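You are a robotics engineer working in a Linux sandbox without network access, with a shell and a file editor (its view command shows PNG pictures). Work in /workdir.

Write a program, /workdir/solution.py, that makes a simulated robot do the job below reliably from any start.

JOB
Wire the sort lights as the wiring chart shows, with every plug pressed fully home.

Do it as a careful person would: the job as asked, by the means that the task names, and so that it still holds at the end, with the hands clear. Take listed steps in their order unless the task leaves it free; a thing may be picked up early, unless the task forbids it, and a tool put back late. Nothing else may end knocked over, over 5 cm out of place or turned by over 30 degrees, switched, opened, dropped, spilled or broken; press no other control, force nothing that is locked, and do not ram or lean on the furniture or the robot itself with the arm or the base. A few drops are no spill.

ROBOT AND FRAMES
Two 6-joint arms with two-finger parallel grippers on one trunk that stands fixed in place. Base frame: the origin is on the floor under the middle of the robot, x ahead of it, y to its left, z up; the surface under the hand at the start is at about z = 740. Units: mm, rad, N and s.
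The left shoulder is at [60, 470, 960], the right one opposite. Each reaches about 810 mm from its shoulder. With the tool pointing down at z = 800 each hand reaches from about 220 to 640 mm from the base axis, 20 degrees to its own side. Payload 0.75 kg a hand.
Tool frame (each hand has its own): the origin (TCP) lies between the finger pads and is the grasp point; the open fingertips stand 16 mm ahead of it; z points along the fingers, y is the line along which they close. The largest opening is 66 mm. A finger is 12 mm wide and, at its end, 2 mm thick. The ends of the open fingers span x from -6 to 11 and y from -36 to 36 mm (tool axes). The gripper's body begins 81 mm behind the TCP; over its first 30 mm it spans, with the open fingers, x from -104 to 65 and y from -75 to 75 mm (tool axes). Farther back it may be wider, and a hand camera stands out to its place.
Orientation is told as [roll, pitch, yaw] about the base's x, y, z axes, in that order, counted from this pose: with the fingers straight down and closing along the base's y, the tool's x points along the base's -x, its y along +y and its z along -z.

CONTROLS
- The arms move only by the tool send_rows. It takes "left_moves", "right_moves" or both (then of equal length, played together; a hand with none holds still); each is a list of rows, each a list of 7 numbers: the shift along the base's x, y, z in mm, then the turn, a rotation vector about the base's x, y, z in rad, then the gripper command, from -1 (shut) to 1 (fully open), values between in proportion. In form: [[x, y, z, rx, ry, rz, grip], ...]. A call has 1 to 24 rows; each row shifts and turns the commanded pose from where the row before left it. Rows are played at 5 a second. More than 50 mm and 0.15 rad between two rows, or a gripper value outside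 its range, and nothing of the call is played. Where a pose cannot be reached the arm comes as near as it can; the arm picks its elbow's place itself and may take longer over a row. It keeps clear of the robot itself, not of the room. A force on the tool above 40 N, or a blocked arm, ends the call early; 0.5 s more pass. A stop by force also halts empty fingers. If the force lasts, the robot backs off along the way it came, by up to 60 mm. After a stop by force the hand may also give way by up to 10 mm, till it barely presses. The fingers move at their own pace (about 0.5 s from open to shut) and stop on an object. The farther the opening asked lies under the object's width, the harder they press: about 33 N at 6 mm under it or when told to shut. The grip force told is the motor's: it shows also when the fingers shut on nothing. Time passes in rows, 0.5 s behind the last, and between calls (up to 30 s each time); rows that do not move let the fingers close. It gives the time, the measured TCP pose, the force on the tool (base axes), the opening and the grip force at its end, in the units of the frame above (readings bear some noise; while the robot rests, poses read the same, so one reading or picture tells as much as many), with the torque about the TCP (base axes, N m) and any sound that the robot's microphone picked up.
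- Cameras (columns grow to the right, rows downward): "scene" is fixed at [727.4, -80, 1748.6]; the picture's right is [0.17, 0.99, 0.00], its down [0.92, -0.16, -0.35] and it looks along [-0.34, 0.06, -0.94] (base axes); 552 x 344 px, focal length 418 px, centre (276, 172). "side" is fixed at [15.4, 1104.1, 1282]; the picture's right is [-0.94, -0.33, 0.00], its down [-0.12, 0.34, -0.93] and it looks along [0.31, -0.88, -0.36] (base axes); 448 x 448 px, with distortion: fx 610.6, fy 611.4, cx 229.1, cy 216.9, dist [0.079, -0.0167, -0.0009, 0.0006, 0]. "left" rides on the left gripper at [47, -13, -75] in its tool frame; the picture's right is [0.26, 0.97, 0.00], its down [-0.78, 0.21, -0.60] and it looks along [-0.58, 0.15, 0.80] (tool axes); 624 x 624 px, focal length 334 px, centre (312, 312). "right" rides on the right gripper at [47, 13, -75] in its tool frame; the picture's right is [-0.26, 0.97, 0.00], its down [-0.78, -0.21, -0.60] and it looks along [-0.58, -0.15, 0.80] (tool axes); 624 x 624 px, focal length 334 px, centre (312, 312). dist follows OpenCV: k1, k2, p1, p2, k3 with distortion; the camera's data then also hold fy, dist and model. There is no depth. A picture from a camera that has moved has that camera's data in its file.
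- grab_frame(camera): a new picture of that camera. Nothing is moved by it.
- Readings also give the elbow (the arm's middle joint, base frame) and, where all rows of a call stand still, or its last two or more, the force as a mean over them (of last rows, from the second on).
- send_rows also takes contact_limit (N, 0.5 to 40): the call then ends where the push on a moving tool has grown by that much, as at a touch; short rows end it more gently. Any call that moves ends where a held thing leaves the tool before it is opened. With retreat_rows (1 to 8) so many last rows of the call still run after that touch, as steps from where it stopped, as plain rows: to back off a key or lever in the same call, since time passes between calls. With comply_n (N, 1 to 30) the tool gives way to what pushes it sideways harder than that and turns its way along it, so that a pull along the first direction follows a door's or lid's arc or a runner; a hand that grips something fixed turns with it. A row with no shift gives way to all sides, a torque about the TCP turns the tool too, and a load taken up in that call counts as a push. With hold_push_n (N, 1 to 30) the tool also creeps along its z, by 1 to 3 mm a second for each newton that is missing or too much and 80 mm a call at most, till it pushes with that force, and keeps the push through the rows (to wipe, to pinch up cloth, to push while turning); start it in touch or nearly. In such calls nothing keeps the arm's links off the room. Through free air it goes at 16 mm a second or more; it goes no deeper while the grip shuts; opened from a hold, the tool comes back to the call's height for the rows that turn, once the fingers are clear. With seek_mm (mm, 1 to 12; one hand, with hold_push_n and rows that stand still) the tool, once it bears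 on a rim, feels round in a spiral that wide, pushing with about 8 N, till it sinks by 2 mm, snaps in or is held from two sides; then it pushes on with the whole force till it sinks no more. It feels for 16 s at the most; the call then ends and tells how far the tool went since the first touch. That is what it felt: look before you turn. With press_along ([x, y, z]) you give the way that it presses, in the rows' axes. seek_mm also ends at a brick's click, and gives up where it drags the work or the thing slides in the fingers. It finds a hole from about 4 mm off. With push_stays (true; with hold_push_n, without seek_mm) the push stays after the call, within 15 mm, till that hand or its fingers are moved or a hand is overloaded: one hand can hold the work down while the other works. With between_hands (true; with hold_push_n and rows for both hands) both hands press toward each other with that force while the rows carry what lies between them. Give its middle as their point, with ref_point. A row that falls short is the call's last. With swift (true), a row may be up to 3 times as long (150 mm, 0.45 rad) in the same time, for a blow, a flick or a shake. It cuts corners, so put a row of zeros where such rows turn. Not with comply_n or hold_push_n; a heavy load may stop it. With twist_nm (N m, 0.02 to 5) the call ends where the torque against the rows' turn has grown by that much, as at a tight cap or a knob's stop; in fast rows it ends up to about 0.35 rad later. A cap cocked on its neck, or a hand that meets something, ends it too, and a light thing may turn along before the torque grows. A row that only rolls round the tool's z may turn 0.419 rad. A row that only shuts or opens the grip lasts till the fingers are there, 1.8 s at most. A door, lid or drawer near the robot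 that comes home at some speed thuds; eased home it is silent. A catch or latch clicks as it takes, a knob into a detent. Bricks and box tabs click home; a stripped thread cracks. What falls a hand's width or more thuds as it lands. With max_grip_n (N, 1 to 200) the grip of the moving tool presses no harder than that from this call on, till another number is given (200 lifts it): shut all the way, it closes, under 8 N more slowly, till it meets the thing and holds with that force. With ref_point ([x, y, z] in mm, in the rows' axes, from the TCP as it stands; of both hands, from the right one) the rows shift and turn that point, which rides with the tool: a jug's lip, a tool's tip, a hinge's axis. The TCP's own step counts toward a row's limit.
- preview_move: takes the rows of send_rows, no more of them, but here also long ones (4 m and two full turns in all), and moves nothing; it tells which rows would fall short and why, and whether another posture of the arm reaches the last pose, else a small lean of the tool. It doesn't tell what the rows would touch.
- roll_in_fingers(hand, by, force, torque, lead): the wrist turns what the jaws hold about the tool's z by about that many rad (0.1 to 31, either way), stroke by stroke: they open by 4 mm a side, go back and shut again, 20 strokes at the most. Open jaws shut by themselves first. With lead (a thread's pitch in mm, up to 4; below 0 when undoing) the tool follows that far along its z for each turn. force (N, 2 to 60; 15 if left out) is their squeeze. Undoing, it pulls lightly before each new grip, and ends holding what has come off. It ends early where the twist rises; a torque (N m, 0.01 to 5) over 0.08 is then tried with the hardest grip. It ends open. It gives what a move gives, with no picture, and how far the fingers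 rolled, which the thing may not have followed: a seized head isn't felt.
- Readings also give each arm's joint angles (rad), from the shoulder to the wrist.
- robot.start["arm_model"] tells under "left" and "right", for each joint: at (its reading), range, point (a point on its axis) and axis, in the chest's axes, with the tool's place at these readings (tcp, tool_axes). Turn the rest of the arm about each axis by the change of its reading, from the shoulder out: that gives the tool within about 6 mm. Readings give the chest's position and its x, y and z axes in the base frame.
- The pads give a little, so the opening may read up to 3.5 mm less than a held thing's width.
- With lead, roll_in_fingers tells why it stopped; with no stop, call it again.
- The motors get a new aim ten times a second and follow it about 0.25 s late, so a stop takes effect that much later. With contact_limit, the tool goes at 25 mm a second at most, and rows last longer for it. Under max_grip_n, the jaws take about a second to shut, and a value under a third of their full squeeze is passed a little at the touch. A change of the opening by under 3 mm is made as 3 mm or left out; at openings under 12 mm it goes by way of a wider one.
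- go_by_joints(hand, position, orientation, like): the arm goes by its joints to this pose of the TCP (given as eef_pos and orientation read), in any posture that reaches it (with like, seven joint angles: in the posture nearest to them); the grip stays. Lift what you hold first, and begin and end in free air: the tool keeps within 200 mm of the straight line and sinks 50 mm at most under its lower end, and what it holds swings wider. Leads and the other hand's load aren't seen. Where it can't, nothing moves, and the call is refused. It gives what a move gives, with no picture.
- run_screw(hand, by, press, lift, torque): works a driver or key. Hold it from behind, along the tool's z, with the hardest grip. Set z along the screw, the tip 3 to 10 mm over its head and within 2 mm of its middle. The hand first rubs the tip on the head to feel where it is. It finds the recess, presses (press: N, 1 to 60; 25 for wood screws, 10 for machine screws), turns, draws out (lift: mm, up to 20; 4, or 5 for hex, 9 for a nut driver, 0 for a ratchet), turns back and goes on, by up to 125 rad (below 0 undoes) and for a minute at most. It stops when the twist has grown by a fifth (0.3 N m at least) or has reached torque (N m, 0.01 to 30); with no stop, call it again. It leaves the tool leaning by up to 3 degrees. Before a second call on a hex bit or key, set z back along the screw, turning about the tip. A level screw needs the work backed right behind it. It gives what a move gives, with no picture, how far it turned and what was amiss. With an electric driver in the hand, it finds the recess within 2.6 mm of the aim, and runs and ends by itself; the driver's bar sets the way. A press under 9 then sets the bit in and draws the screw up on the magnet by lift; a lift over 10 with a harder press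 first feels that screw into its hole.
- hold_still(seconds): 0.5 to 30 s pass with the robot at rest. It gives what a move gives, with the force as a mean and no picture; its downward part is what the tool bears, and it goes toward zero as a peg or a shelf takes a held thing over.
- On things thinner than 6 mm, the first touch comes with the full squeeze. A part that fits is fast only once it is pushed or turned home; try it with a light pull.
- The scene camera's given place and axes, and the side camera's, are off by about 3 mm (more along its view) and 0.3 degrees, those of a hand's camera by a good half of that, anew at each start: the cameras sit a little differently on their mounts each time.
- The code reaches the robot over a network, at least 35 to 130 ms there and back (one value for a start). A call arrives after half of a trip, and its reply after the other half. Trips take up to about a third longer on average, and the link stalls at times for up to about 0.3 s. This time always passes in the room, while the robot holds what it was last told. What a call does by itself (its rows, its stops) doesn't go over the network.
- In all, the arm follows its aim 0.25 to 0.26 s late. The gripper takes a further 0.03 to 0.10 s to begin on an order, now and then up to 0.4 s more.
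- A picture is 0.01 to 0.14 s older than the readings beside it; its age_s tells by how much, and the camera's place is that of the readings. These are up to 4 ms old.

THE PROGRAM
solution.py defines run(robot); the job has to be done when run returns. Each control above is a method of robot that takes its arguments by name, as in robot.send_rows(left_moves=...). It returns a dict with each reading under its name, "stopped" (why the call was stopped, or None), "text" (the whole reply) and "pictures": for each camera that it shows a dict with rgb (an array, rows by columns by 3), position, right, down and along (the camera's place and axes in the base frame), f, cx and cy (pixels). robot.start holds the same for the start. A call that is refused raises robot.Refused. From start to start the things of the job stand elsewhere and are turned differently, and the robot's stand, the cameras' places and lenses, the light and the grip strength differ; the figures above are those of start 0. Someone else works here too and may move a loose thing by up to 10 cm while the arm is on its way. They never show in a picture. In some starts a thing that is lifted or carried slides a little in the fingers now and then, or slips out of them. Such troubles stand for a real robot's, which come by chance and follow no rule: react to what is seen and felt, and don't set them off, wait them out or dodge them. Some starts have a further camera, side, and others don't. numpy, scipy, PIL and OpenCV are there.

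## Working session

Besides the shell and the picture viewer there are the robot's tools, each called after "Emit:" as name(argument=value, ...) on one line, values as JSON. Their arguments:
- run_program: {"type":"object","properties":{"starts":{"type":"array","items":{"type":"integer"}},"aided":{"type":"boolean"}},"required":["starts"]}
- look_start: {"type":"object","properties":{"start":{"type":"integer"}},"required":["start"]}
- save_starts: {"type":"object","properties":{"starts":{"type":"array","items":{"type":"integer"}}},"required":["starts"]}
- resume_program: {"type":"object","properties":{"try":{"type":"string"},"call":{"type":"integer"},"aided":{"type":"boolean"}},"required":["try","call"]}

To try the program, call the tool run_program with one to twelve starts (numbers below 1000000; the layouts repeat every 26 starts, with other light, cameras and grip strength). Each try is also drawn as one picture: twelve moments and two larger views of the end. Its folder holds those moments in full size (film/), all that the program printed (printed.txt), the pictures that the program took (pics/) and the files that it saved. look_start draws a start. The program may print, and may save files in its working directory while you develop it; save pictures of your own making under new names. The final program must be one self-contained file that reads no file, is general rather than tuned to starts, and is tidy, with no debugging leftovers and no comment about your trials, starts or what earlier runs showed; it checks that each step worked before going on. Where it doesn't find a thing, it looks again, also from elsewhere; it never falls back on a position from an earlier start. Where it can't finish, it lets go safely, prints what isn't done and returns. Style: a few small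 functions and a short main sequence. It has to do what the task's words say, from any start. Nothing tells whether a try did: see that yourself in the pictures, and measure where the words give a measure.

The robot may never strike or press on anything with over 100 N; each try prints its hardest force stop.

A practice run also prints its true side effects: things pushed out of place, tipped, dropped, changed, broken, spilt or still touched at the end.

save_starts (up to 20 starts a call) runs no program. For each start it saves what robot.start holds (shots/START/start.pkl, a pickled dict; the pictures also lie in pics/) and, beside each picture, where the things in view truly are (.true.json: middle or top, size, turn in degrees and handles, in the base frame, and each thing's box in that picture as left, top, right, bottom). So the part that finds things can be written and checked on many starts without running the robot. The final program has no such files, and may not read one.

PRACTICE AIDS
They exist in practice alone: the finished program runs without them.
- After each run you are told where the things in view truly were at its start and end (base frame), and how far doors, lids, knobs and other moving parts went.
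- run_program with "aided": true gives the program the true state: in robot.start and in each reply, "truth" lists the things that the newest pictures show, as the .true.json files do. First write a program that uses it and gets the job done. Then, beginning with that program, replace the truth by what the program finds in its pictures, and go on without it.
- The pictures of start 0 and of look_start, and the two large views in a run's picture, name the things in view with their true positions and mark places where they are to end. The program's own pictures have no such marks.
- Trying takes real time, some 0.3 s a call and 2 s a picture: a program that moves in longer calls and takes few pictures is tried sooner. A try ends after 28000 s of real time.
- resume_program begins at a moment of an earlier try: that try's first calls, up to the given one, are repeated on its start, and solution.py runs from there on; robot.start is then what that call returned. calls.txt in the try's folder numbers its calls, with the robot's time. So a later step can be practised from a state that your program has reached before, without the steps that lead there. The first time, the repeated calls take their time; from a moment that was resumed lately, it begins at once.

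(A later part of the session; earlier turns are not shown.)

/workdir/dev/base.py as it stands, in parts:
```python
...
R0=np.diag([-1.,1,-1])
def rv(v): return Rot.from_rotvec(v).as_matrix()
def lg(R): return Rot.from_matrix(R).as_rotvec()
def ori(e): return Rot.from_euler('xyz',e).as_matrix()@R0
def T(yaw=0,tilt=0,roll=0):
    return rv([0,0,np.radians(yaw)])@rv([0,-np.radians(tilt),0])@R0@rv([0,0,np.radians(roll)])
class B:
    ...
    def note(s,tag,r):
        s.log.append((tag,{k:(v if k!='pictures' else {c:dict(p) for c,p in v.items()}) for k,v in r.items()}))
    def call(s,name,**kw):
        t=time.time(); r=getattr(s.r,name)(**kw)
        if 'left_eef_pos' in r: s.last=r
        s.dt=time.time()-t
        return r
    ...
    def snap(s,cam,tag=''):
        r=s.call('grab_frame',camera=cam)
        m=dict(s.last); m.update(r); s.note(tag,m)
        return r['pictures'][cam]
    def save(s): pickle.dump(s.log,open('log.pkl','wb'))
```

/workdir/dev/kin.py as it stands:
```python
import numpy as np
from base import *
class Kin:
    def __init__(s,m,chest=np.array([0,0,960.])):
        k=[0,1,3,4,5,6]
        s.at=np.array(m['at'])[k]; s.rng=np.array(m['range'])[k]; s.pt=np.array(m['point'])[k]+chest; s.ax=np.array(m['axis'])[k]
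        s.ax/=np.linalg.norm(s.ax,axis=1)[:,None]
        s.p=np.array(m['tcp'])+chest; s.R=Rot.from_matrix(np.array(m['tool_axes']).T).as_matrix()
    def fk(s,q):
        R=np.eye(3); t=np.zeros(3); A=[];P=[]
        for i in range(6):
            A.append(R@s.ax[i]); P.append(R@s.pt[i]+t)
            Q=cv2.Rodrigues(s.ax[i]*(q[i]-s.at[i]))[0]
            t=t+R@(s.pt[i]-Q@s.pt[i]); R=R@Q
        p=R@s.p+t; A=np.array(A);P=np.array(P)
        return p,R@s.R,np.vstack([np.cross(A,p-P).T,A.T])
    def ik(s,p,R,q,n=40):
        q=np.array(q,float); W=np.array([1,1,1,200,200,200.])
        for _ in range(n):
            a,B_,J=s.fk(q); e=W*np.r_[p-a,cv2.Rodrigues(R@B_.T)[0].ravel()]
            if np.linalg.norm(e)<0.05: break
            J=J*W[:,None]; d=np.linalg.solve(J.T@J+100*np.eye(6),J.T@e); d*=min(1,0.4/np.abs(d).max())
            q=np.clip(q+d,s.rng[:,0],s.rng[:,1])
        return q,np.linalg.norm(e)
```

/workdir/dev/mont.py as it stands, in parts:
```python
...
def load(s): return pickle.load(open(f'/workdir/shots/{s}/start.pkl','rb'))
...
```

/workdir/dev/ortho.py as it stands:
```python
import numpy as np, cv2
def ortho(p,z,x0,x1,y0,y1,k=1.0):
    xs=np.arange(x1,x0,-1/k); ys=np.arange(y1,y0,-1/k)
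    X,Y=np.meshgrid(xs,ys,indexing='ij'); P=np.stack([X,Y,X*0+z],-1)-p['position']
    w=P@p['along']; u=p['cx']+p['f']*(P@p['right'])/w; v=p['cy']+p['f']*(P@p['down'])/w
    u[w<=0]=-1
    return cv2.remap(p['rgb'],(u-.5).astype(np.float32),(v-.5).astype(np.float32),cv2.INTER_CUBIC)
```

View /workdir/dev/a.png

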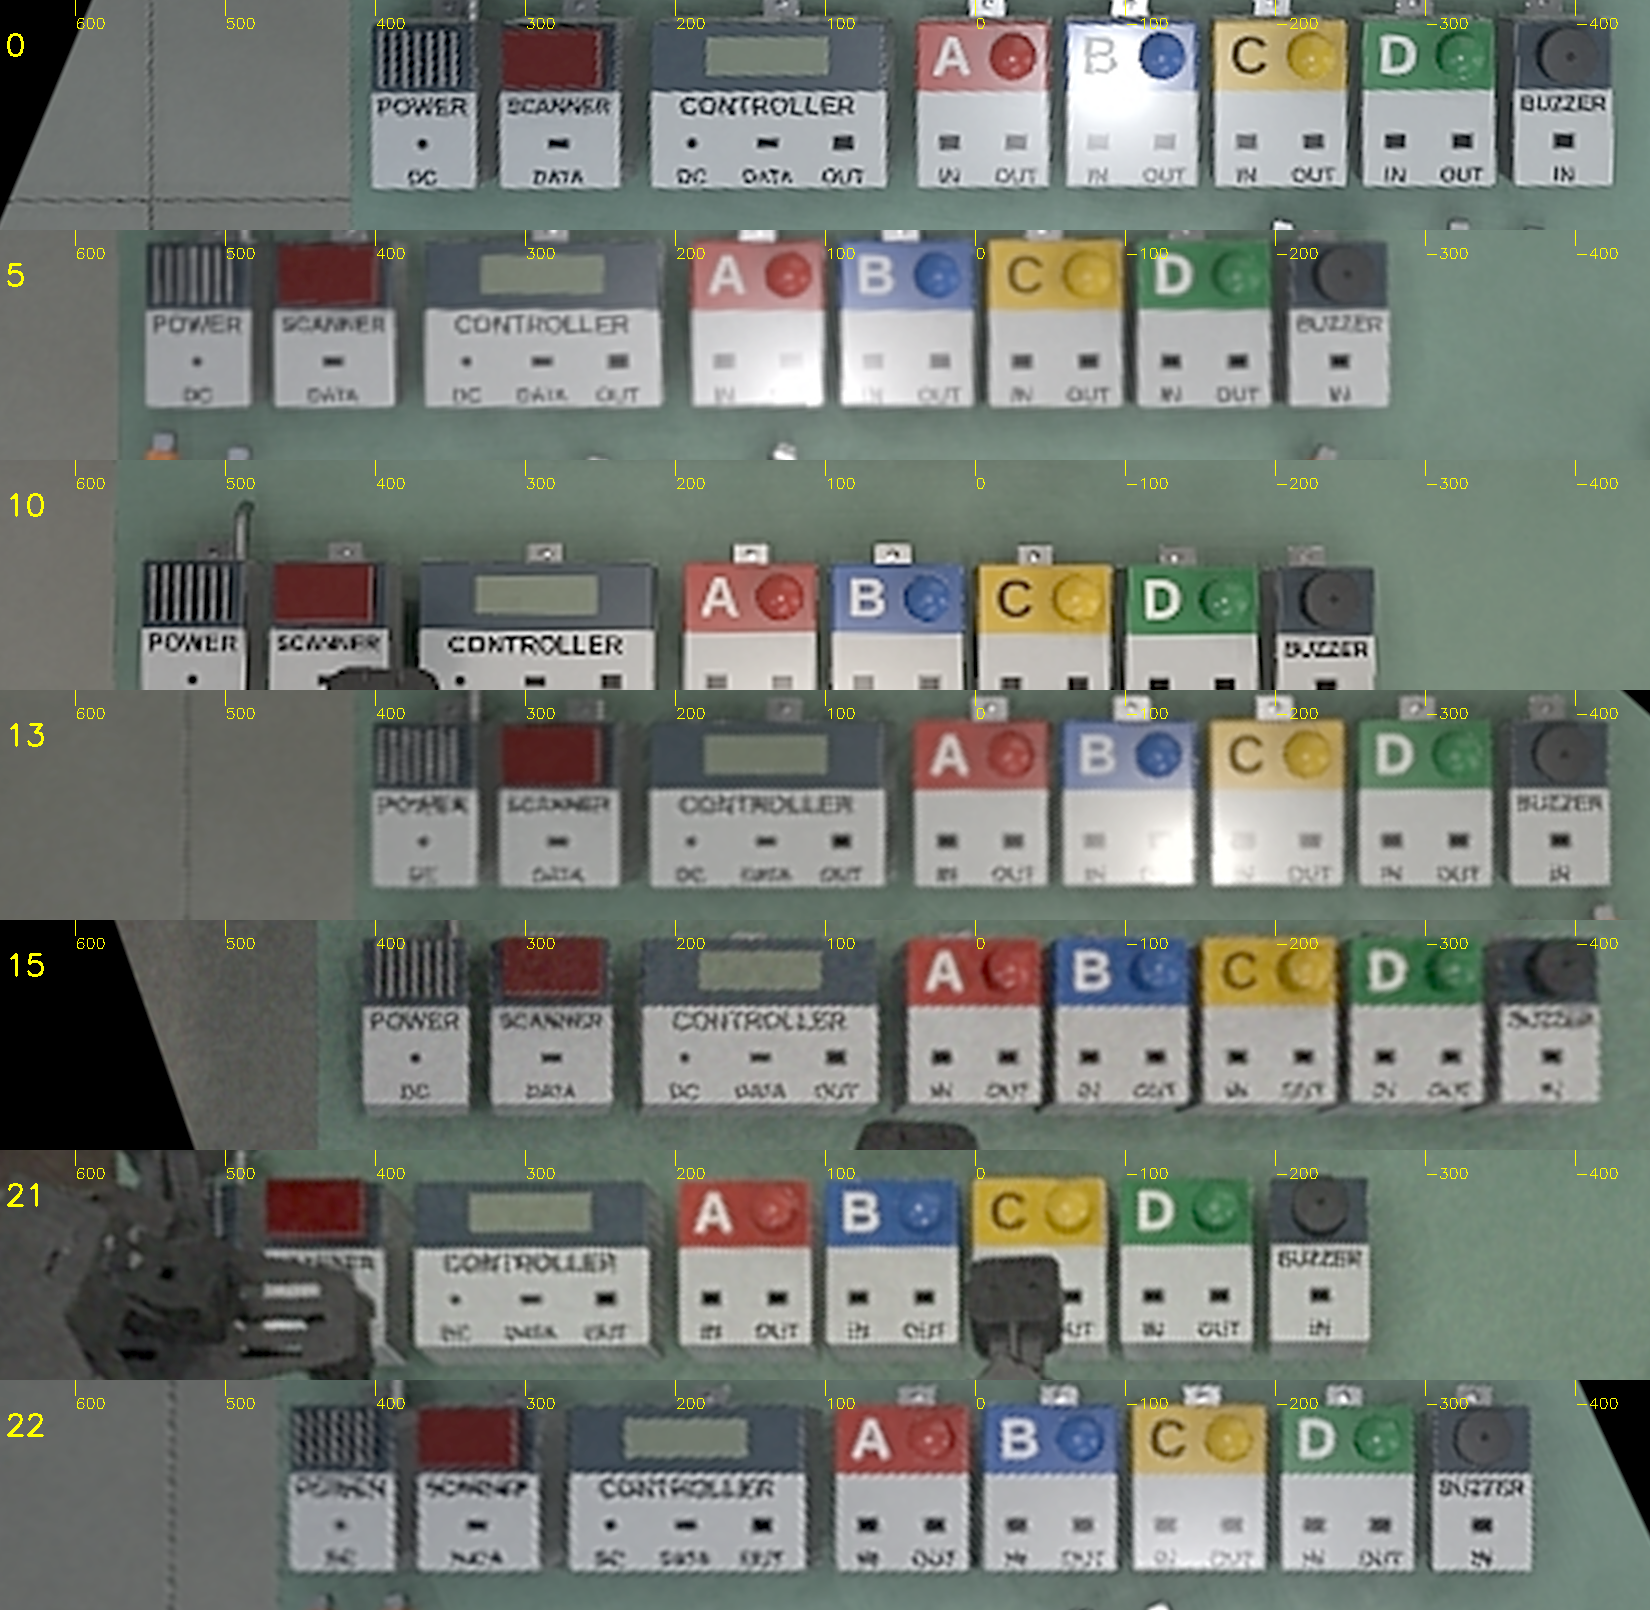

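```bash
cd /workdir/dev; cat > rowfit0.py <<'EOF'
import numpy as np, cv2, pickle
from scipy.optimize import least_squares
from scipy.ndimage import map_coordinates, gaussian_filter
from base import *
from ortho import ortho
np.set_printoptions(precision=2,suppress=True,linewidth=200)
# row frame: x=0 socket line, y=0 controller middle
P0=dict(front=-30,band=35,back=82,yP=230,wP=70,yS=140,wS=80,wC=158,yA=-143,pitch=99.5,wL=88,yZ=-530,wZ=66,dC=50,dL=22,lw=13,lh=9,uw=13,uh=5.5,r=3,lcdw=82,lcd0=45,lcd1=70)
def model(P):
    units=[(P['yP'],P['wP']),(P['yS'],P['wS']),(0,P['wC'])]+[(P['yA']-i*P['pitch'],P['wL']) for i in range(4)]+[(P['yZ'],P['wZ'])]
    pts=[];nr=[]
    def seg(a,b,n,N):
        for t in (np.arange(N)+.5)/N: pts.append(np.array(a)*(1-t)+np.array(b)*t); nr.append(n)
    for y,w in units:
        seg((P['band'],y-w/2+4),(P['band'],y+w/2-4),(-1,0),20)
        seg((P['front'],y-w/2+4),(P['front'],y+w/2-4),(1,0),8)
        seg((P['front']+4,y-w/2),(P['band']-3,y-w/2),(0,1),8)
        seg((P['front']+4,y+w/2),(P['band']-3,y+w/2),(0,-1),8)
    def rect(x,y,h,w,s,N=4):
        for k in (1,-1):
            seg((x+k*h/2,y-w/2+1),(x+k*h/2,y+w/2-1),(s*k,0),N); seg((x-h/2+1,y+k*w/2),(x+h/2-1,y+k*w/2),(0,s*k),N)
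    for y in [-P['dC'],P['yZ']]+[u[0]+k*P['dL'] for u in units[3:7] for k in (1,-1)]: rect(0,y,P['lh'],P['lw'],1)
    for y in (0,P['yS']): rect(0,y,P['uh'],P['uw'],1)
    for y in (P['dC'],P['yP']):
        for a in np.arange(12)*np.pi/6: n=np.array([np.cos(a),np.sin(a)]); pts.append(np.array([0,y])+P['r']*n); nr.append(n)
    rect((P['lcd0']+P['lcd1'])/2,0,P['lcd1']-P['lcd0'],P['lcdw'],-1,10)
    pts=np.array(pts); nr=np.array(nr,float)
    return np.c_[pts,0*pts[:,0]],np.c_[nr,0*nr[:,0]]
def cam(p): return np.array(p['position'],float),Rot.from_matrix(np.c_[p['right'],p['down'],p['along']]).as_matrix()
def proj(X,c,R,p):
    Y=(X-c)@R; return Y[:,:2]/np.maximum(Y[:,2:],1)*p['f']+[p['cx']-.5,p['cy']-.5]
def measure(g,X,N,c,R,p,w):
    u=proj(X,c,R,p); Tn=np.c_[-N[:,1],N[:,0],N[:,2]]
    t=proj(X+Tn,c,R,p)-u; t/=np.linalg.norm(t,axis=1)[:,None]+1e-9; n=np.c_[-t[:,1],t[:,0]]
    n*=np.sign(np.sum(n*(proj(X+N,c,R,p)-u),1))[:,None]
    s=np.arange(-w,w+.01,.5); S=u[:,None]+s[None,:,None]*n[:,None]
    v=map_coordinates(g,[S[...,1],S[...,0]],order=1,cval=np.nan); d=v[:,2:]-v[:,:-2]; s=s[1:-1]
    ok=~np.isnan(d).any(1); d=np.nan_to_num(d); k=np.argmax(d*np.exp(-(s/w)**2),1); k=np.clip(k,1,len(s)-2); i=np.arange(len(k))
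    a,b,e=d[i,k-1],d[i,k],d[i,k+1]; off=s[k]+.5*np.clip(.5*(a-e)/np.minimum(a-2*b+e,-1e-6),-1,1)
    ok&=(b>3)&(v[i,np.minimum(k+6,v.shape[1]-1)]>0.45*np.percentile(g,95))
    return u+off[:,None]*n,n,ok
def upd(c,R,x): return c+x[:3],rv(x[3:]/200)@R
def coarse(p,c,R,X,N):
    g=gaussian_filter(p['rgb'].min(2).astype(float),2.5); gy,gx=np.gradient(g); best=(-1,)
    m=np.hypot(gx,gy)+1.5; gx/=m; gy/=m
    for a in np.radians([-4,-2,0,2,4]):
      for dz in (-10,0,10):
        for dx in range(-24,25,2):
          for dy in range(-24,25,2):
            c2=c+[dx,dy,dz]; R2=rv([0,0,a])@R; u=proj(X,c2,R2,p); n=proj(X+N,c2,R2,p)-u; n/=np.linalg.norm(n,axis=1)[:,None]+1e-9
            ok=(u>0).all(1)&(u<np.array(g.shape[::-1])-1).all(1); i=np.round(u[ok]).astype(int)
            sc=np.sum(gx[i[:,1],i[:,0]]*n[ok,0]+gy[i[:,1],i[:,0]]*n[ok,1])
            if sc>best[0]: best=(sc,c2,R2)
    return best[1:]
def fit(p,c,R,P):
    X,N=model(P); g=gaussian_filter(p['rgb'].min(2).astype(float),.8)
    for w in (10,8,6,4,3,3):
        q,n,ok=measure(g,X,N,c,R,p,w)
        r=least_squares(lambda x:np.r_[np.sum((proj(X[ok],*upd(c,R,x),p)-q[ok])*n[ok],1),x*.02],np.zeros(6),loss='cauchy',f_scale=w/4)
        c,R=upd(c,R,r.x)
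    return c,R
if __name__=='__main__':
    log=pickle.load(open('../runs/004_start0/log.pkl','rb')); O=np.array([555,138,775.]); P=dict(P0); V=[]
    for tag,m in log:
        if tag!='top': continue
        p=list(m['pictures'].values())[0]; c,R=cam(p); c=c-O
        c2,R2=fit(p,*coarse(p,c,R,*model(P)),P); V.append([p,c2,R2,c,R])
    keys=[k for k in P if k not in('yZ',)]
    for it in range(4):
        X,N=model(P); M=[measure(gaussian_filter(v[0]['rgb'].min(2).astype(float),.8),X,N,v[1],v[2],v[0],4 if it<2 else 3) for v in V]
        def res(x):
            Q=dict(P); Q.update({k:P[k]+x[i] for i,k in enumerate(keys)}); X,_=model(Q); x=x[len(keys):].reshape(-1,6)
            return np.concatenate([np.sum((proj(X[ok],*upd(v[1],v[2],y),v[0])-q[ok])*n[ok],1) for v,y,(q,n,ok) in zip(V,x,M)])
        r=least_squares(res,np.zeros(len(keys)+6*len(V)),loss='cauchy',f_scale=.7,max_nfev=12)
        for i,k in enumerate(keys): P[k]+=r.x[i]
        for v,y in zip(V,r.x[len(keys):].reshape(-1,6)): v[1],v[2]=upd(v[1],v[2],y)
        print({k:round(float(v),2) for k,v in P.items()},np.median(abs(r.fun)))
    for p,c2,R2,c,R in V: print(c,c2-c,np.degrees(lg(R2@R.T)))
    pickle.dump((P,V),open('ba.pkl','wb'))
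    ims=[]
    for p,c2,R2,c,R in V:
        q=dict(p,position=c2,right=R2[:,0],down=R2[:,1],along=R2[:,2]); ims.append(ortho(q,0,-45,95,-580,280,2.2).astype(float))
    ims=np.array(ims); im=ims.max(0).astype(np.uint8)[:,:,::-1].copy()
    cv2.imwrite('a.png',np.vstack([im,ims[2].astype(np.uint8)[:,:,::-1]]))
EOF
time python3 rowfit0.py
```

```text
{'front': -30.36, 'band': 34.15, 'back': 432.55, 'yP': 231.6, 'wP': 70.37, 'yS': 140.49, 'wS': 80.73, 'wC': 158.36, 'yA': -143.99, 'pitch': 98.84, 'wL': 88.18, 'yZ': -530.0, 'wZ': 65.99, 'dC': 50.96, 'dL': 22.19, 'lw': 13.27, 'lh': 9.25, 'uw': 13.41, 'uh': 5.79, 'r': 3.25, 'lcdw': 81.43, 'lcd0': 45.96, 'lcd1': 71.13} 0.14619014218310977
{'front': -30.34, 'band': 34.12, 'back': 1340.14, 'yP': 231.71, 'wP': 70.33, 'yS': 140.54, 'wS': 80.8, 'wC': 158.23, 'yA': -143.94, 'pitch': 98.83, 'wL': 88.21, 'yZ': -530.0, 'wZ': 66.0, 'dC': 50.98, 'dL': 22.2, 'lw': 13.29, 'lh': 9.23, 'uw': 13.41, 'uh': 5.82, 'r': 3.3, 'lcdw': 81.36, 'lcd0': 45.97, 'lcd1': 71.27} 0.13781915914234155
{'front': -30.33, 'band': 34.1, 'back': 1130.07, 'yP': 231.71, 'wP': 70.31, 'yS': 140.53, 'wS': 80.87, 'wC': 158.34, 'yA': -143.99, 'pitch': 98.84, 'wL': 88.19, 'yZ': -530.0, 'wZ': 65.93, 'dC': 51.03, 'dL': 22.2, 'lw': 13.27, 'lh': 9.23, 'uw': 13.42, 'uh': 5.82, 'r': 3.3, 'lcdw': 81.44, 'lcd0': 45.97, 'lcd1': 71.25} 0.12955241072231288
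{'front': -30.33, 'band': 34.12, 'back': 2740.3, 'yP': 231.72, 'wP': 70.34, 'yS': 140.54, 'wS': 80.8, 'wC': 158.25, 'yA': -143.94, 'pitch': 98.83, 'wL': 88.22, 'yZ': -530.0, 'wZ': 65.97, 'dC': 50.98, 'dL': 22.2, 'lw': 13.28, 'lh': 9.23, 'uw': 13.41, 'uh': 5.83, 'r': 3.3, 'lcdw': 81.37, 'lcd0': 45.98, 'lcd1': 71.29} 0.1268410937549415
[-73.8 223.3 198.8] [ 4.59 11.83 -4.93] [-1.27  1.4   4.28]
[-57.3 205.7 180.5] [ 3.03 11.89 -5.75] [-1.19  0.33  4.32]
[-55.1 125.7 172. ] [ 5.72 10.9  -5.09] [-0.99  1.58  4.21]
[-53.8  42.8 174.3] [ 6.08  8.99 -6.08] [-0.82  1.98  4.05]
[-53.  -35.4 170.5] [ 7.32  7.93 -6.62] [-1.15  2.66  3.62]
[ -56.8 -117.1  168.9] [ 6.18  6.52 -9.54] [-1.28  2.27  3.09]
[-53.   43.9 147.2] [ 6.13 10.49 -6.97] [-1.23  1.51  4.02]
[ -75.4 -453.6  211.7] [  1.36 -15.45  -6.15] [ 0.57  0.17 -2.82]
[ -48.5 -450.3  169.8] [  1.02 -16.08  -6.3 ] [ 0.49 -0.26 -2.77]
[ -43.4 -373.3  171.5] [  3.53 -16.78  -5.71] [ 0.65  0.57 -2.55]
[ -44.2 -292.4  172. ] [  1.9  -16.39  -8.05] [ 0.85  0.07 -2.35]
[ -46.  -212.9  171.5] [  3.3  -13.43  -7.96] [ 0.15  0.71 -2.52]
[ -43.2 -130.8  170.1] [  5.15 -11.88  -8.17] [ 0.24  1.61 -2.04]
real	0m24.568s
user	0m29.723s
sys	0m0.444s
```

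View /workdir/dev/a.png

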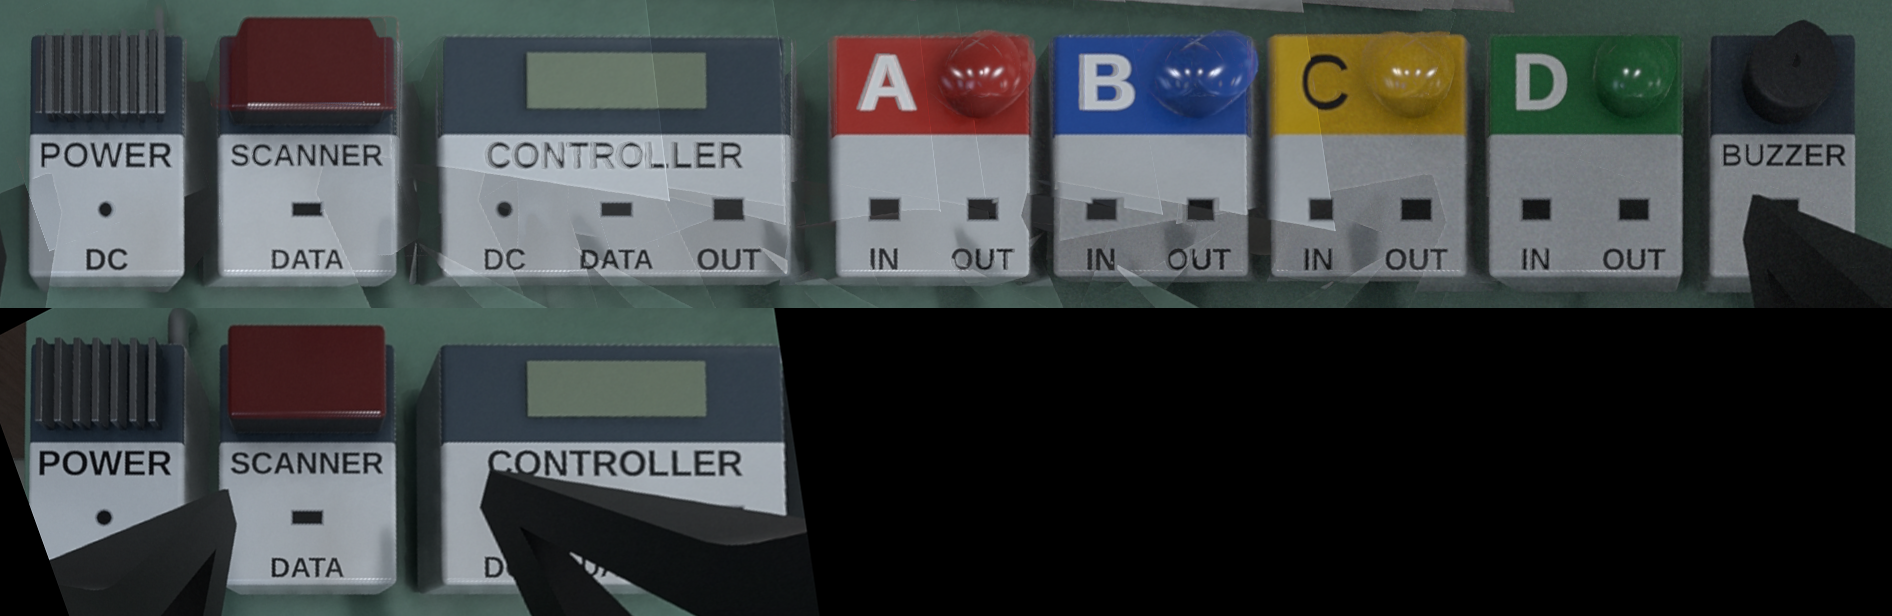

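```bash
cd /workdir/dev; python3 - <<'EOF'
from kin import *; from mont import load; from rowfit0 import cam
np.set_printoptions(precision=3,suppress=True,linewidth=200)
d=load(0); log=pickle.load(open('../runs/004_start0/log.pkl','rb'))
for tag,m in log[:13:2]:
    h=list(m['pictures'])[0]; K=Kin(d['arm_model'][h]); p,R,J=K.fk(np.array(m[h+'_joint angles'])[[0,1,3,4,5,6]])
    c,C=cam(m['pictures'][h]); Rm=ori(m[h+'_orientation'])
    print(h,p-m[h+'_eef_pos'],np.degrees(lg(R@Rm.T)),(c-m[h+'_eef_pos'])@Rm,(Rm.T@C).T.ravel())
for s in (0,1,2):
  d=load(s)
  for h in ('left','right'):
    K=Kin(d['arm_model'][h]); p,R,J=K.fk(np.zeros(6)); 
    Rr=np.eye(3); t=np.zeros(3); out=[]
    for i in range(6):
        out.append((Rr@K.ax[i],Rr@K.pt[i]+t)); Q=rv(K.ax[i]*(-K.at[i])); t=t+Rr@(K.pt[i]-Q@K.pt[i]); Rr=Rr@Q
    if s==0: print(np.array(out).reshape(6,6))
    print(p,R.ravel())
EOF
```

```text
left [ 0.032  0.327 -0.008] [ 0.019 -0.02   0.111] [ 48.138 -11.889 -76.228] [ 0.256  0.967 -0.    -0.776  0.205 -0.597 -0.577  0.153  0.802]
left [0.428 0.527 0.059] [-0.014 -0.031  0.11 ] [ 48.454 -11.569 -75.898] [ 0.258  0.966  0.    -0.775  0.207 -0.597 -0.577  0.154  0.802]
left [0.377 0.063 0.649] [-0.072 -0.033 -0.071] [ 48.443 -11.556 -75.825] [ 0.257  0.966 -0.001 -0.775  0.206 -0.597 -0.577  0.154  0.802]
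left [ 0.071  0.23  -0.148] [-0.03   0.057 -0.025] [ 48.277 -11.912 -75.858] [ 0.256  0.967 -0.001 -0.776  0.205 -0.597 -0.577  0.153  0.802]
right [ 0.268 -0.495 -0.309] [-0.055  0.002 -0.056] [ 48.31   13.745 -76.105] [-0.254  0.967 -0.001 -0.776 -0.204 -0.597 -0.577 -0.151  0.802]
right [ 0.051 -0.064  0.591] [ 0.138 -0.034 -0.058] [ 47.998  13.46  -76.748] [-0.255  0.967 -0.001 -0.775 -0.205 -0.597 -0.578 -0.152  0.802]
right [ 0.276 -0.461  0.07 ] [ 0.009  0.043 -0.14 ] [ 48.103  13.398 -76.693] [-0.256  0.967 -0.002 -0.775 -0.207 -0.597 -0.578 -0.151  0.802]
[[   0.       0.      -1.      60.     470.     911.9  ]
 [  -0.       1.       0.      60.     470.     960.   ]
 [  -0.       1.       0.     119.542  469.944 1260.001]
 [   0.      -0.      -1.     119.479  469.993 1460.037]
 [  -0.       1.       0.     119.501  469.968 1559.956]
 [  -0.       0.      -1.     119.488  470.017 1664.768]]
[ 119.447  469.935 1759.677] [ 1.     0.001 -0.001 -0.001  1.    -0.     0.001  0.     1.   ]
[[   0.       0.       1.      60.    -470.     912.   ]
 [  -0.       1.       0.      60.    -470.     960.   ]
 [  -0.       1.      -0.     119.514 -470.007 1260.018]
 [   0.      -0.       1.     119.564 -470.004 1460.005]
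 [  -0.       1.       0.     119.585 -470.035 1560.035]
 [   0.      -0.       1.     119.625 -470.001 1664.744]]
[ 119.479 -469.974 1759.75 ] [ 1.    -0.001 -0.001  0.001  1.    -0.     0.001  0.     1.   ]
[ 119.514  469.956 1759.854] [ 1.     0.001 -0.001 -0.001  1.    -0.     0.001  0.     1.   ]
[ 119.416 -470.049 1759.655] [ 1.    -0.001 -0.001  0.001  1.    -0.     0.001  0.     1.   ]
[ 119.398  469.96  1759.769] [ 1.     0.001 -0.001 -0.001  1.    -0.     0.001  0.     1.   ]
[ 119.489 -470.048 1759.679] [ 1.    -0.001 -0.001  0.001  1.    -0.     0.001  0.     1.   ]
```

```bash
cd /workdir; cat > solution.py <<'EOF'
import sys; sys.path.insert(0,'/workdir/dev')
from kin import *
np.set_printoptions(precision=3,suppress=True,linewidth=200)
def eul(R): return Rot.from_matrix(R@R0).as_euler('xyz').tolist()
def Q(b,h): return np.array(b.last[h+'_joint angles'])[[0,1,3,4,5,6]]
def run(robot):
    b=B(robot); rng=np.random.default_rng(1)
    K={h:Kin(robot.start['arm_model'][h]) for h in ('left','right')}
    out=open('o.txt','w')
    def gj(h,p,R,like):
        best=None
        for l in (like,[.5,.5,2,1.4,-.5,0],[.5,.5,2,-1.4,.5,0],[.5,.5,2,1.4,-.5,2],[.5,.5,2,-1.4,.5,2],[.5,.5,2,-1.4,.5,-2]):
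            q,e=K[h].ik(np.array(p,float),R,l)
            if e<1: break
        try:
            r=b.call('go_by_joints',hand=h,position=list(map(float,p)),orientation=eul(R),like=np.insert(q,2,0).tolist())
        except robot.Refused as x:
            print('refused',x); return
        b.last['qcmd']=q
        print(h,'gj',p,'e',round(e,1),'want',q,'got-want',Q(b,h)-q,r['stopped'],r['time_s'],file=out); return r
    b.note('start',robot.start)
    for h,s in (('left',1),('right',-1)):
        o='right' if s>0 else 'left'
        gj(o,[300,-s*420,1000],T(0,0),[0.2,0,2,0,1.2,0.2])
        for i in range(26):
            y=s*rng.uniform(0,400); yaw=rng.uniform(-15,15)
            if i<6: p=[rng.uniform(420,480),y,rng.uniform(860,940)]; R=T(yaw,rng.uniform(-5,10)); like=[.5,.3,2,0,1.2,.5]
            elif i<16: p=[rng.uniform(420,480),y,rng.uniform(900,950)]; R=T(yaw,rng.uniform(35,50)); like=[.5,.5,2,1.4,-.5,-.5] if i<11 else [.5,.5,2,-1.4,.5,2]
            else: p=[rng.uniform(490,530),y,rng.uniform(840,900)]; R=T(yaw/2,rng.uniform(40,50),180); like=[.5,.5,2,-1.4,.5,-1.3] if i<21 else [.5,.5,2,1.4,-.5,1.8]
            if gj(h,p,R,like): b.snap(h,'cal')
    b.save()
EOF
```

```text
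(no output)
```

Emit:
run_program(starts=[0,5])

```text
start 0: the program ran to its end; ended at 98 s after 106 calls; force stops 0; side effects: none; picture: runs/005_start0/film.png
truly, at the start (base frame, mm): power lead middle [345.0, 251.0, 743.0]; power plug middle [450.0, 263.0, 746.0], turned -98.0 degrees; power plug middle [443.0, 211.0, 746.0], turned -98.0 degrees; scanner lead middle [327.0, -27.0, 743.0]; scanner plug middle [425.0, 13.0, 746.0], turned -82.0 degrees; scanner plug middle [432.0, -39.0, 746.0], turned -82.0 degrees; link lead middle [302.0, 339.0, 743.0]; link plug middle [408.0, 353.0, 747.0], turned -96.0 degrees; link plug middle [403.0, 302.0, 747.0], turned -96.0 degrees; link lead middle [323.0, 94.0, 743.0]; link plug middle [420.0, 139.0, 747.0], turned -79.0 degrees; link plug middle [430.0, 88.0, 747.0], turned -79.0 degrees; link lead middle [288.0, -156.0, 745.0]; link plug middle [379.0, -95.0, 747.0], turned -70.0 degrees; link plug middle [395.0, -153.0, 750.0], turned -72.0 degrees; link lead middle [366.0, -184.0, 743.0]
truly, at the end (base frame, mm): power lead middle [345.0, 251.0, 743.0]; power plug middle [450.0, 263.0, 746.0], turned -98.0 degrees; power plug middle [443.0, 211.0, 746.0], turned -98.0 degrees; scanner lead middle [327.0, -27.0, 743.0]; scanner plug middle [425.0, 13.0, 746.0], turned -82.0 degrees; scanner plug middle [432.0, -39.0, 746.0], turned -82.0 degrees; link lead middle [302.0, 339.0, 743.0]; link plug middle [408.0, 353.0, 747.0], turned -96.0 degrees; link plug middle [403.0, 302.0, 747.0], turned -96.0 degrees; link lead middle [323.0, 94.0, 743.0]; link plug middle [420.0, 139.0, 747.0], turned -79.0 degrees; link plug middle [430.0, 88.0, 747.0], turned -79.0 degrees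; link lead middle [288.0, -156.0, 745.0]; link plug middle [379.0, -95.0, 747.0], turned -70.0 degrees; link plug middle [395.0, -153.0, 750.0], turned -72.0 degrees; link lead middle [366.0, -184.0, 743.0]

start 5: the program ran to its end; ended at 96 s after 106 calls; force stops 0; side effects: none; picture: runs/005_start5/film.png
truly, at the start (base frame, mm): power lead middle [334.0, 372.0, 743.0]; power plug middle [439.0, 372.0, 746.0], turned -104.0 degrees; power plug middle [426.0, 322.0, 746.0], turned -104.0 degrees; scanner lead middle [369.0, 152.0, 743.0]; scanner plug middle [474.0, 138.0, 746.0], turned -112.0 degrees; scanner plug middle [454.0, 90.0, 746.0], turned -112.0 degrees; link lead middle [374.0, 552.0, 743.0]; link plug middle [482.0, 558.0, 747.0], turned -101.0 degrees; link plug middle [472.0, 507.0, 747.0], turned -101.0 degrees; link lead middle [357.0, 249.0, 743.0]; link plug middle [464.0, 261.0, 747.0], turned -97.0 degrees; link plug middle [457.0, 209.0, 747.0], turned -97.0 degrees; link lead middle [333.0, 31.0, 743.0]; link plug middle [440.0, 46.0, 747.0], turned -96.0 degrees; link plug middle [434.0, -6.0, 747.0], turned -96.0 degrees; link lead middle [294.0, -115.0, 743.0]
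truly, at the end (base frame, mm): power lead middle [334.0, 372.0, 743.0]; power plug middle [439.0, 372.0, 746.0], turned -104.0 degrees; power plug middle [426.0, 322.0, 746.0], turned -104.0 degrees; scanner lead middle [369.0, 152.0, 743.0]; scanner plug middle [474.0, 138.0, 746.0], turned -112.0 degrees; scanner plug middle [454.0, 90.0, 746.0], turned -112.0 degrees; link lead middle [374.0, 552.0, 743.0]; link plug middle [482.0, 558.0, 747.0], turned -101.0 degrees; link plug middle [472.0, 507.0, 747.0], turned -101.0 degrees; link lead middle [357.0, 249.0, 743.0]; link plug middle [464.0, 261.0, 747.0], turned -97.0 degrees; link plug middle [457.0, 209.0, 747.0], turned -97.0 degrees; link lead middle [333.0, 31.0, 743.0]; link plug middle [440.0, 46.0, 747.0], turned -96.0 degrees; link plug middle [434.0, -6.0, 747.0], turned -96.0 degrees; link lead middle [294.0, -115.0, 743.0]
```

```bash
cd /workdir/dev; cat > cal0.py <<'EOF'
from rowfit0 import *
import sys
P,_=pickle.load(open('ba.pkl','rb')); P={k:v/1.008 for k,v in P.items()}
X,N=model(P)
def coarse2(p,c,R):
    g=gaussian_filter(p['rgb'].min(2).astype(float),2.); gy,gx=np.gradient(g); best=(-1,)
    m=np.hypot(gx,gy)+1.5; gx/=m; gy/=m
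    D=np.array([(a,b,0) for a in range(-36,37,2) for b in range(-36,37,2)])
    for a in np.radians([-5,-2.5,0,2.5,5]):
      R2=rv([0,0,a])@R; u0=proj(X,c,R2,p); vis=(u0>-60).all(1)&(u0<680).all(1); x=X[vis][::2]
      n=proj(x+N[vis][::2],c,R2,p)-u0[vis][::2]; n/=np.linalg.norm(n,axis=1)[:,None]+1e-9
      for dz in (-12,0,12):
        u=proj((x[None]-D[:,None]-[0,0,dz]).reshape(-1,3),c,R2,p).reshape(len(D),-1,2)
        ok=(u>0).all(2)&(u<622).all(2); i=np.clip(np.round(u).astype(int),0,623)
        sc=np.sum(ok*(gx[i[...,1],i[...,0]]*n[:,0]+gy[i[...,1],i[...,0]]*n[:,1]),1); k=sc.argmax()
        if sc[k]>best[0]: best=(sc[k],c+D[k]+[0,0,dz],R2)
    return best[1:]
out={}
for s,O in ((0,[555,138,780]),(5,[563,288,780])):
    log=pickle.load(open(f'../runs/005_start{s}/log.pkl','rb')); V=[]
    for tag,m in log[1:]:
        h=list(m['pictures'])[0]; p=m['pictures'][h]; c,R=cam(p); c=c-O
        c2,R2=fit(p,*coarse2(p,c,R),P)
        g=gaussian_filter(p['rgb'].min(2).astype(float),.8); q,n,ok=measure(g,X,N,c2,R2,p,3); r=np.sum((proj(X,c2,R2,p)-q)*n,1); ok&=abs(r)<.7
        V.append(dict(h=h,q=np.array(m[h+'_joint angles'])[[0,1,3,4,5,6]],qcmd=m['qcmd'],c=c+O,R=R,c2=c2+O,R2=R2,n=ok.sum(),X=X[ok]+O,uv=q[ok],nn=n[ok],tcp=np.array(m[h+'_eef_pos']),Rt=ori(m[h+'_orientation']),F=m[h+'_force'],M=m[h+'_ft_torque']))
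        if s==0 and h=='left' or s==5 and h=='right': print(s,h[0],ok.sum(),V[-1]['q'],c2-c,np.degrees(lg(R2@R.T)))
    out[s]=(log[0][1]['arm_model'],V)
pickle.dump(out,open('cal.pkl','wb'))
EOF
time python3 cal0.py
```

```text
0 l 157 [0.63 0.39 1.46 0.   1.31 0.86] [10.21  0.    8.57] [-1.3   3.68  2.36]
0 l 151 [0.64 0.57 1.29 0.06 1.36 0.8 ] [ 9.48 -1.26  8.32] [-0.97  3.66  2.49]
0 l 111 [0.42 0.31 1.67 0.   1.21 0.44] [ 9.24 -2.32  6.96] [-1.47  3.28  2.9 ]
0 l 154 [0.64 0.54 1.43 0.01 1.21 0.44] [ 6.4  -2.82  5.7 ] [-0.85  3.14  2.9 ]
0 l 112 [ 0.44  0.22  1.75 -0.05  1.05  0.35] [ 8.53 -2.31  6.58] [-1.58  3.31  2.94]
0 l 100 [ 0.48  0.27  1.88 -0.11  0.86  0.57] [ 7.71 -1.19  7.17] [-1.36  3.31  3.29]
0 l 226 [ 0.73  0.18  2.01  2.22 -0.45 -1.87] [ 8.41 -4.51  5.96] [-2.99  2.1   2.27]
0 l 183 [ 0.27 -0.01  2.25 -0.04  0.3   0.07] [ 6.02 -0.68  4.62] [-2.19  2.81  3.12]
0 l 155 [ 0.76  0.2   2.08  1.95 -0.7  -1.29] [ 8.03 -2.16  5.12] [-2.97  2.32  2.2 ]
0 l 177 [ 0.8   0.28  2.    1.95 -0.61 -1.4 ] [ 7.5  -1.35  4.68] [-2.99  2.44  2.01]
0 l 191 [ 0.71  0.09  2.08  2.34 -0.7  -1.74] [ 9.58 -2.97  5.54] [-3.09  1.76  2.14]
0 l 247 [ 1.02  0.74  1.03 -0.73  1.2   1.41] [9.38 0.43 2.51] [-1.01  2.89  2.82]
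0 l 189 [ 0.9   0.38  1.76 -0.99  0.56  1.39] [ 8.87 -1.2   4.27] [-0.83  2.61  4.09]
0 l 200 [ 0.93  0.37  1.77 -1.07  0.65  1.54] [6.69 0.69 3.24] [-1.1   1.97  3.75]
0 l 224 [ 0.98  0.58  1.4  -0.83  0.88  1.42] [8.31 0.15 0.97] [-0.94  2.24  3.43]
0 l 199 [ 1.05  0.77  1.04 -0.85  1.11  1.44] [8.87 1.88 1.43] [-1.23  2.59  2.73]
0 l 146 [ 0.56  0.44  2.02 -1.74  0.37 -1.04] [ 6.31 10.12 -0.67] [-1.03  1.    4.32]
0 l 193 [ 0.99  0.86  1.09 -0.82  0.98 -1.67] [ 5.29  6.06 -6.26] [-0.88  1.77  3.37]
0 l 134 [ 0.53  0.42  2.06 -1.56  0.3  -1.24] [ 6.01 10.09 -0.95] [-0.8   1.17  4.42]
0 l 177 [ 0.74  0.5   1.8  -1.29  0.47 -1.41] [ 6.8   9.79 -2.75] [-1.14  1.53  4.02]
0 l 155 [ 0.58  0.4   1.98 -1.47  0.41 -1.28] [ 6.53  9.75 -1.34] [-1.09  1.48  4.24]
0 l 216 [ 0.83  0.49  1.63  2.25 -0.71  1.44] [ 7.25  2.77 -2.97] [-2.99  1.82  1.96]
0 l 210 [ 0.87  0.55  1.62  2.09 -0.62  1.54] [ 8.67  1.03 -2.08] [-2.33  2.61  2.31]
0 l 218 [ 0.93  0.72  1.3   2.28 -0.8   1.42] [ 7.09  2.11 -4.51] [-2.97  1.78  1.74]
0 l 151 [ 0.66  0.48  1.86  1.95 -0.54  1.73] [ 5.98  4.24 -3.46] [-2.82  1.93  2.53]
0 l 191 [ 0.79  0.52  1.75  2.06 -0.53  1.56] [ 7.04  2.62 -1.92] [-2.4   2.27  2.6 ]
5 r 148 [ 0.71  0.64  1.1  -0.07  1.33  0.69] [ 8.58 -3.09  0.58] [-1.74 -0.14  1.76]
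5 r 32 [ 0.39  0.39  1.58 -0.02  1.17  0.35] [ -3.09   8.66 -53.69] [ -3.22 -11.12   1.18]
5 r 152 [ 0.88  0.9   0.79 -0.03  1.44  0.88] [ 4.73 -3.81 -2.08] [-1.25 -1.2   1.69]
5 r 16 [0.36 0.42 1.58 0.02 1.23 0.46] [-4.95  8.57  6.66] [-4.22 -1.11  2.23]
5 r 7 [0.22 0.25 1.75 0.01 1.23 0.26] [54.14 26.34 25.54] [-14.43  -8.02  18.73]
5 r 17 [ 0.47  0.29  1.81 -0.1   0.94  0.68] [-22.54 -44.13  21.33] [ 9.59 -1.54  2.9 ]
5 r 207 [ 0.81  0.28  1.87  2.31 -0.51 -1.94] [ 7.04 -4.08 -0.25] [-1.86 -0.6   2.32]
5 r 178 [ 0.93  0.47  1.69  2.04 -0.78 -1.42] [ 2.93 -4.02 -0.83] [-1.64 -1.04  2.42]
5 r 77 [ 0.59  0.12  2.14  2.19 -0.52 -1.73] [ 7.55 -4.48  1.26] [-1.87  0.17  2.68]
5 r 137 [ 0.84  0.26  1.79  2.36 -0.92 -1.63] [ 5.71 -7.   -0.5 ] [-1.35 -0.7   2.74]
5 r 101 [ 0.6   0.01  2.13  2.5  -0.62 -2.05] [ 12.06 -13.28 -14.07] [-0.44 -1.94  4.28]
5 r 261 [ 0.91  0.26  1.84 -0.87  0.58  1.28] [ 7.23 -3.63  0.7 ] [-1.73 -0.68  2.27]
5 r 106 [ 0.49 -0.01  2.17 -0.53  0.49  0.82] [ 11.62 -11.88 -10.08] [-0.74 -1.34  4.16]
5 r 140 [ 0.84  0.31  1.85 -0.82  0.72  1.47] [ 7.7  -2.88  1.13] [-1.69 -0.08  2.29]
5 r 139 [ 0.78  0.25  1.99 -1.14  0.65  1.7 ] [ 3.44 -2.21 -3.27] [-1.85 -1.29  2.32]
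5 r 122 [ 0.6   0.02  2.17 -0.76  0.51  1.13] [ 8.46 -7.29 -0.35] [-1.51 -0.27  3.08]
5 r 212 [ 0.94  0.75  1.23 -0.83  0.77 -1.82] [3.04 3.3  1.26] [-1.79 -2.19  2.03]
5 r 143 [ 0.69  0.39  1.95 -1.23  0.59 -1.34] [6.17 4.56 0.52] [-1.93 -1.36  2.47]
5 r 215 [ 0.91  0.66  1.42 -0.82  0.69 -1.81] [4.8  3.88 2.4 ] [-1.98 -1.55  2.11]
5 r 82 [ 0.56  0.4   2.06 -1.37  0.41 -1.3 ] [ 6.56  4.52 -1.61] [-1.65 -1.54  2.79]
5 r 215 [ 0.92  0.64  1.44 -1.04  0.77 -1.56] [2.58 2.99 0.76] [-1.73 -2.17  2.19]
5 r 95 [ 0.41  0.28  2.    2.33 -0.32  1.07] [ 1.35  5.45 -0.78] [-2.43 -2.44  2.4 ]
5 r 228 [ 0.96  0.74  1.26  2.33 -0.88  1.45] [5.44 3.45 2.89] [-2.01 -1.42  1.95]
5 r 229 [ 0.91  0.63  1.53  2.13 -0.78  1.63] [6.32 4.27 2.52] [-2.03 -1.21  2.03]
5 r 142 [ 0.66  0.41  1.87  2.13 -0.59  1.57] [5.45 4.34 0.77] [-2.09 -1.6   2.39]
5 r 179 [ 0.84  0.56  1.7   2.09 -0.71  1.74] [7.51 2.   3.6 ] [-1.59 -0.7   2.51]
real	0m32.748s
user	1m1.091s
sys	0m2.873s
```

```bash
cd /workdir/dev; cat > cal1.py <<'EOF'
from kin import *; from rowfit0 import proj
from scipy.optimize import least_squares
np.set_printoptions(precision=2,suppress=True,linewidth=220)
D=pickle.load(open('cal.pkl','rb')); p0=dict(f=333.5,cx=312,cy=312)
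def chain(K,q):
    R=np.eye(3); t=np.zeros(3); A=[];P=[]
    for i in range(6):
        A.append(R@K.ax[i]); P.append(R@K.pt[i]+t); Q=cv2.Rodrigues(K.ax[i]*(q[i]-K.at[i]))[0]; t=t+R@(K.pt[i]-Q@K.pt[i]); R=R@Q
    return np.array(A),np.array(P),R@K.p+t,R@K.R
def grav(K,q):
    A,P,p,R=chain(K,q); W=P[4]; m=[((P[1]+P[2])/2,1.4,1),((P[2]+W)/2,1.2,2),(p-120*R[:,2],1.2,5)]
    return np.array([sum(k*np.cross(c-P[i],[0,0,-9.8e-3])@A[i] for c,k,j in m if j>=i) for i in range(6)])
for s,(am,V) in D.items():
  K={h:Kin(am[h]) for h in am}; V=[v for v in V if v['n']>125]
  for v in V:
    v['g']=grav(K[v['h']],v['q']); v['Rt']=Rot.from_matrix(v['Rt']).as_matrix()
  CT={h:(np.mean([(v['c']-v['tcp'])@v['Rt'] for v in V if v['h']==h],0),Rot.from_matrix([v['Rt'].T@v['R'] for v in V if v['h']==h]).mean().as_matrix()) for h in am}
  for name,use in (('off+cam',[]),('+grav',['g']),('+play',['g','b']),('+fric',['g','b','f']),('+base',['g','b','t'])):
    def pose(x,v):
        y=x[4:].reshape(2,-1)[int(v['h']=='right')]; q=v['q']+y[:6]/57.3
        if 'g' in use: q=q+y[12:18]*v['g']/57.3
        if 'b' in use: q=q+y[18:24]*np.tanh(v['g']/[1,1,1,.1,.1,1])/57.3
        if 'f' in use: q=q+y[24:30]*np.tanh((v['qcmd']-v['q'])/.003)/57.3
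        p,R,_=K[v['h']].fk(q); a,A=CT[v['h']]; c=p+R@(a+y[6:9]); C=R@rv(y[9:12]/57.3)@A
        if 't' in use: o=K[v['h']].pt[1]; B=rv([y[30]/57.3,y[31]/57.3,0]); c=o+B@(c-o)+y[32:35]; C=B@C
        return c,C
    sig=np.r_[20,20,10,1,np.tile(np.r_[[3]*6,[2]*3,[.2]*3,[.5]*6,[1]*6,[.3]*6,[.5]*2,[2]*3],2)]
    def res(x):
        return np.r_[np.concatenate([np.sum((proj((v['X']-[555,138,780])*(1+x[3]/100)+[555,138,780]+x[:3],*pose(x,v),p0)-v['uv'])*v['nn'],1)[::3]/3 for v in V]),x/sig]
    r=least_squares(res,np.zeros(len(sig)),loss='soft_l1',max_nfev=12); x=r.x
    E=[]
    for v in V:
        c,C=pose(x,v); a=CT[v['h']]; t=-a[1].T@a[0]; c2=(v['c2']-[555,138,780])*(1+x[3]/100)+[555,138,780]+x[:3]
        E.append(np.r_[c+C@t-c2-v['R2']@t,np.degrees(lg(C@v['R2'].T))])
    print(s,name,'px',round(3*np.median(abs(r.fun[:-len(x)])),2),'rms',np.sqrt(np.mean(np.square(E),0)),'row',x[:4])
    if name in('off+cam','+play','+fric'): print(x[4:].reshape(2,-1)[:,:6*(2+len(use))])
EOF
time python3 cal1.py
```

```text
0 off+cam px 0.64 rms [1.09 0.84 1.38 0.21 0.58 0.16] row [-6.45  3.56 -1.65 -0.69]
[[-0.71  0.06  0.25  2.44  1.26  1.24 -2.8  -0.49  0.09 -0.03  0.11  0.  ]
 [-0.29  0.16  0.41  1.08  1.09  1.32 -0.93 -1.02  0.27 -0.04  0.07  0.01]]
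0 +grav px 0.58 rms [1.13 0.81 1.47 0.21 0.61 0.17] row [-5.45  3.19 -1.45 -0.6 ]
0 +play px 0.58 rms [1.15 0.83 1.46 0.21 0.61 0.17] row [-5.42  3.36 -1.45 -0.59]
[[-0.75  0.3   0.23  2.39  1.26  1.27 -2.37 -0.42 -0.33 -0.04  0.04  0.    0.   -0.01 -0.03  0.26 -0.26  0.    0.    0.03 -0.   -0.18 -0.03  0.01]
 [-0.4   0.19  0.06  0.99  1.09  1.21 -1.14 -0.9   0.37 -0.01  0.11  0.01 -0.   -0.    0.06 -0.18 -0.27 -0.    0.    0.02 -0.02  0.18  0.04 -0.01]]
0 +fric px 0.51 rms [1.26 0.85 1.48 0.21 0.65 0.18] row [-5.62  3.62 -1.14 -0.52]
[[-0.77  0.21  0.16  2.37  1.25  1.31 -1.92 -0.34 -0.92 -0.02 -0.04  0.   -0.   -0.01 -0.02  0.25 -0.25  0.    0.    0.02  0.02 -0.19 -0.1   0.01  0.03 -0.07  0.03  0.05  0.07  0.06]
 [-0.37  0.13  0.29  1.02  1.09  1.29 -0.62 -0.87  0.19  0.02  0.02  0.01  0.    0.    0.01 -0.03 -0.16 -0.    0.    0.01  0.01  0.06  0.02 -0.01  0.03  0.   -0.    0.1   0.06  0.1 ]]
0 +base px 0.57 rms [0.9  0.78 1.09 0.2  0.46 0.16] row [-6.07  4.12 -3.42 -0.63]
5 off+cam px 0.56 rms [1.54 1.37 2.18 0.34 0.94 0.29] row [-11.76   6.36   4.81  -0.22]
[[-0.46 -0.12 -0.4   0.69  2.3   2.48 -0.89 -0.7  -0.87 -0.27  0.1   0.  ]
 [ 0.97 -0.48  0.38 -1.66 -0.05 -0.99  0.43 -1.47 -1.31 -0.27  0.35 -0.  ]]
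5 +grav px 0.51 rms [1.59 0.85 1.97 0.23 0.84 0.18] row [-11.28   3.47   0.38  -0.06]
5 +play px 0.51 rms [1.57 0.76 1.91 0.22 0.83 0.15] row [-11.73   3.07   0.44  -0.12]
[[-0.2   0.68 -0.03  0.88  2.29  2.83  0.01  0.17  0.81 -0.15 -0.04  0.33  0.   -0.01 -0.19 -0.48  0.44 -0.   -0.   -0.16  0.18  0.24  0.03 -0.  ]
 [ 0.77 -0.26  0.36 -1.42 -0.05 -0.45  1.13 -1.2  -1.53 -0.11  0.22 -0.39  0.    0.02  0.    0.29  0.2   0.   -0.   -0.11  0.21 -0.4  -0.06  0.  ]]
5 +fric px 0.44 rms [1.63 0.75 1.91 0.21 0.84 0.16] row [-12.09   3.03   0.32  -0.08]
[[-0.18  0.61  0.16  0.89  2.3   2.58  0.22 -0.02  0.91 -0.15 -0.12  0.07 -0.   -0.01 -0.22 -0.18  0.43 -0.    0.   -0.19  0.18  0.15  0.05 -0.   -0.01 -0.    0.01  0.08 -0.02  0.03]
 [ 0.81 -0.35  0.48 -1.48 -0.05 -0.14  1.25 -1.36 -1.34 -0.11  0.2  -0.63 -0.    0.02  0.01  0.41  0.09  0.    0.   -0.1   0.18 -0.44 -0.03  0.    0.03  0.08  0.03 -0.01  0.04 -0.01]]
5 +base px 0.46 rms [1.09 0.72 1.33 0.22 0.62 0.15] row [-10.77   2.98  -1.51  -0.31]
real	0m46.336s
user	0m57.265s
sys	0m0.084s
```

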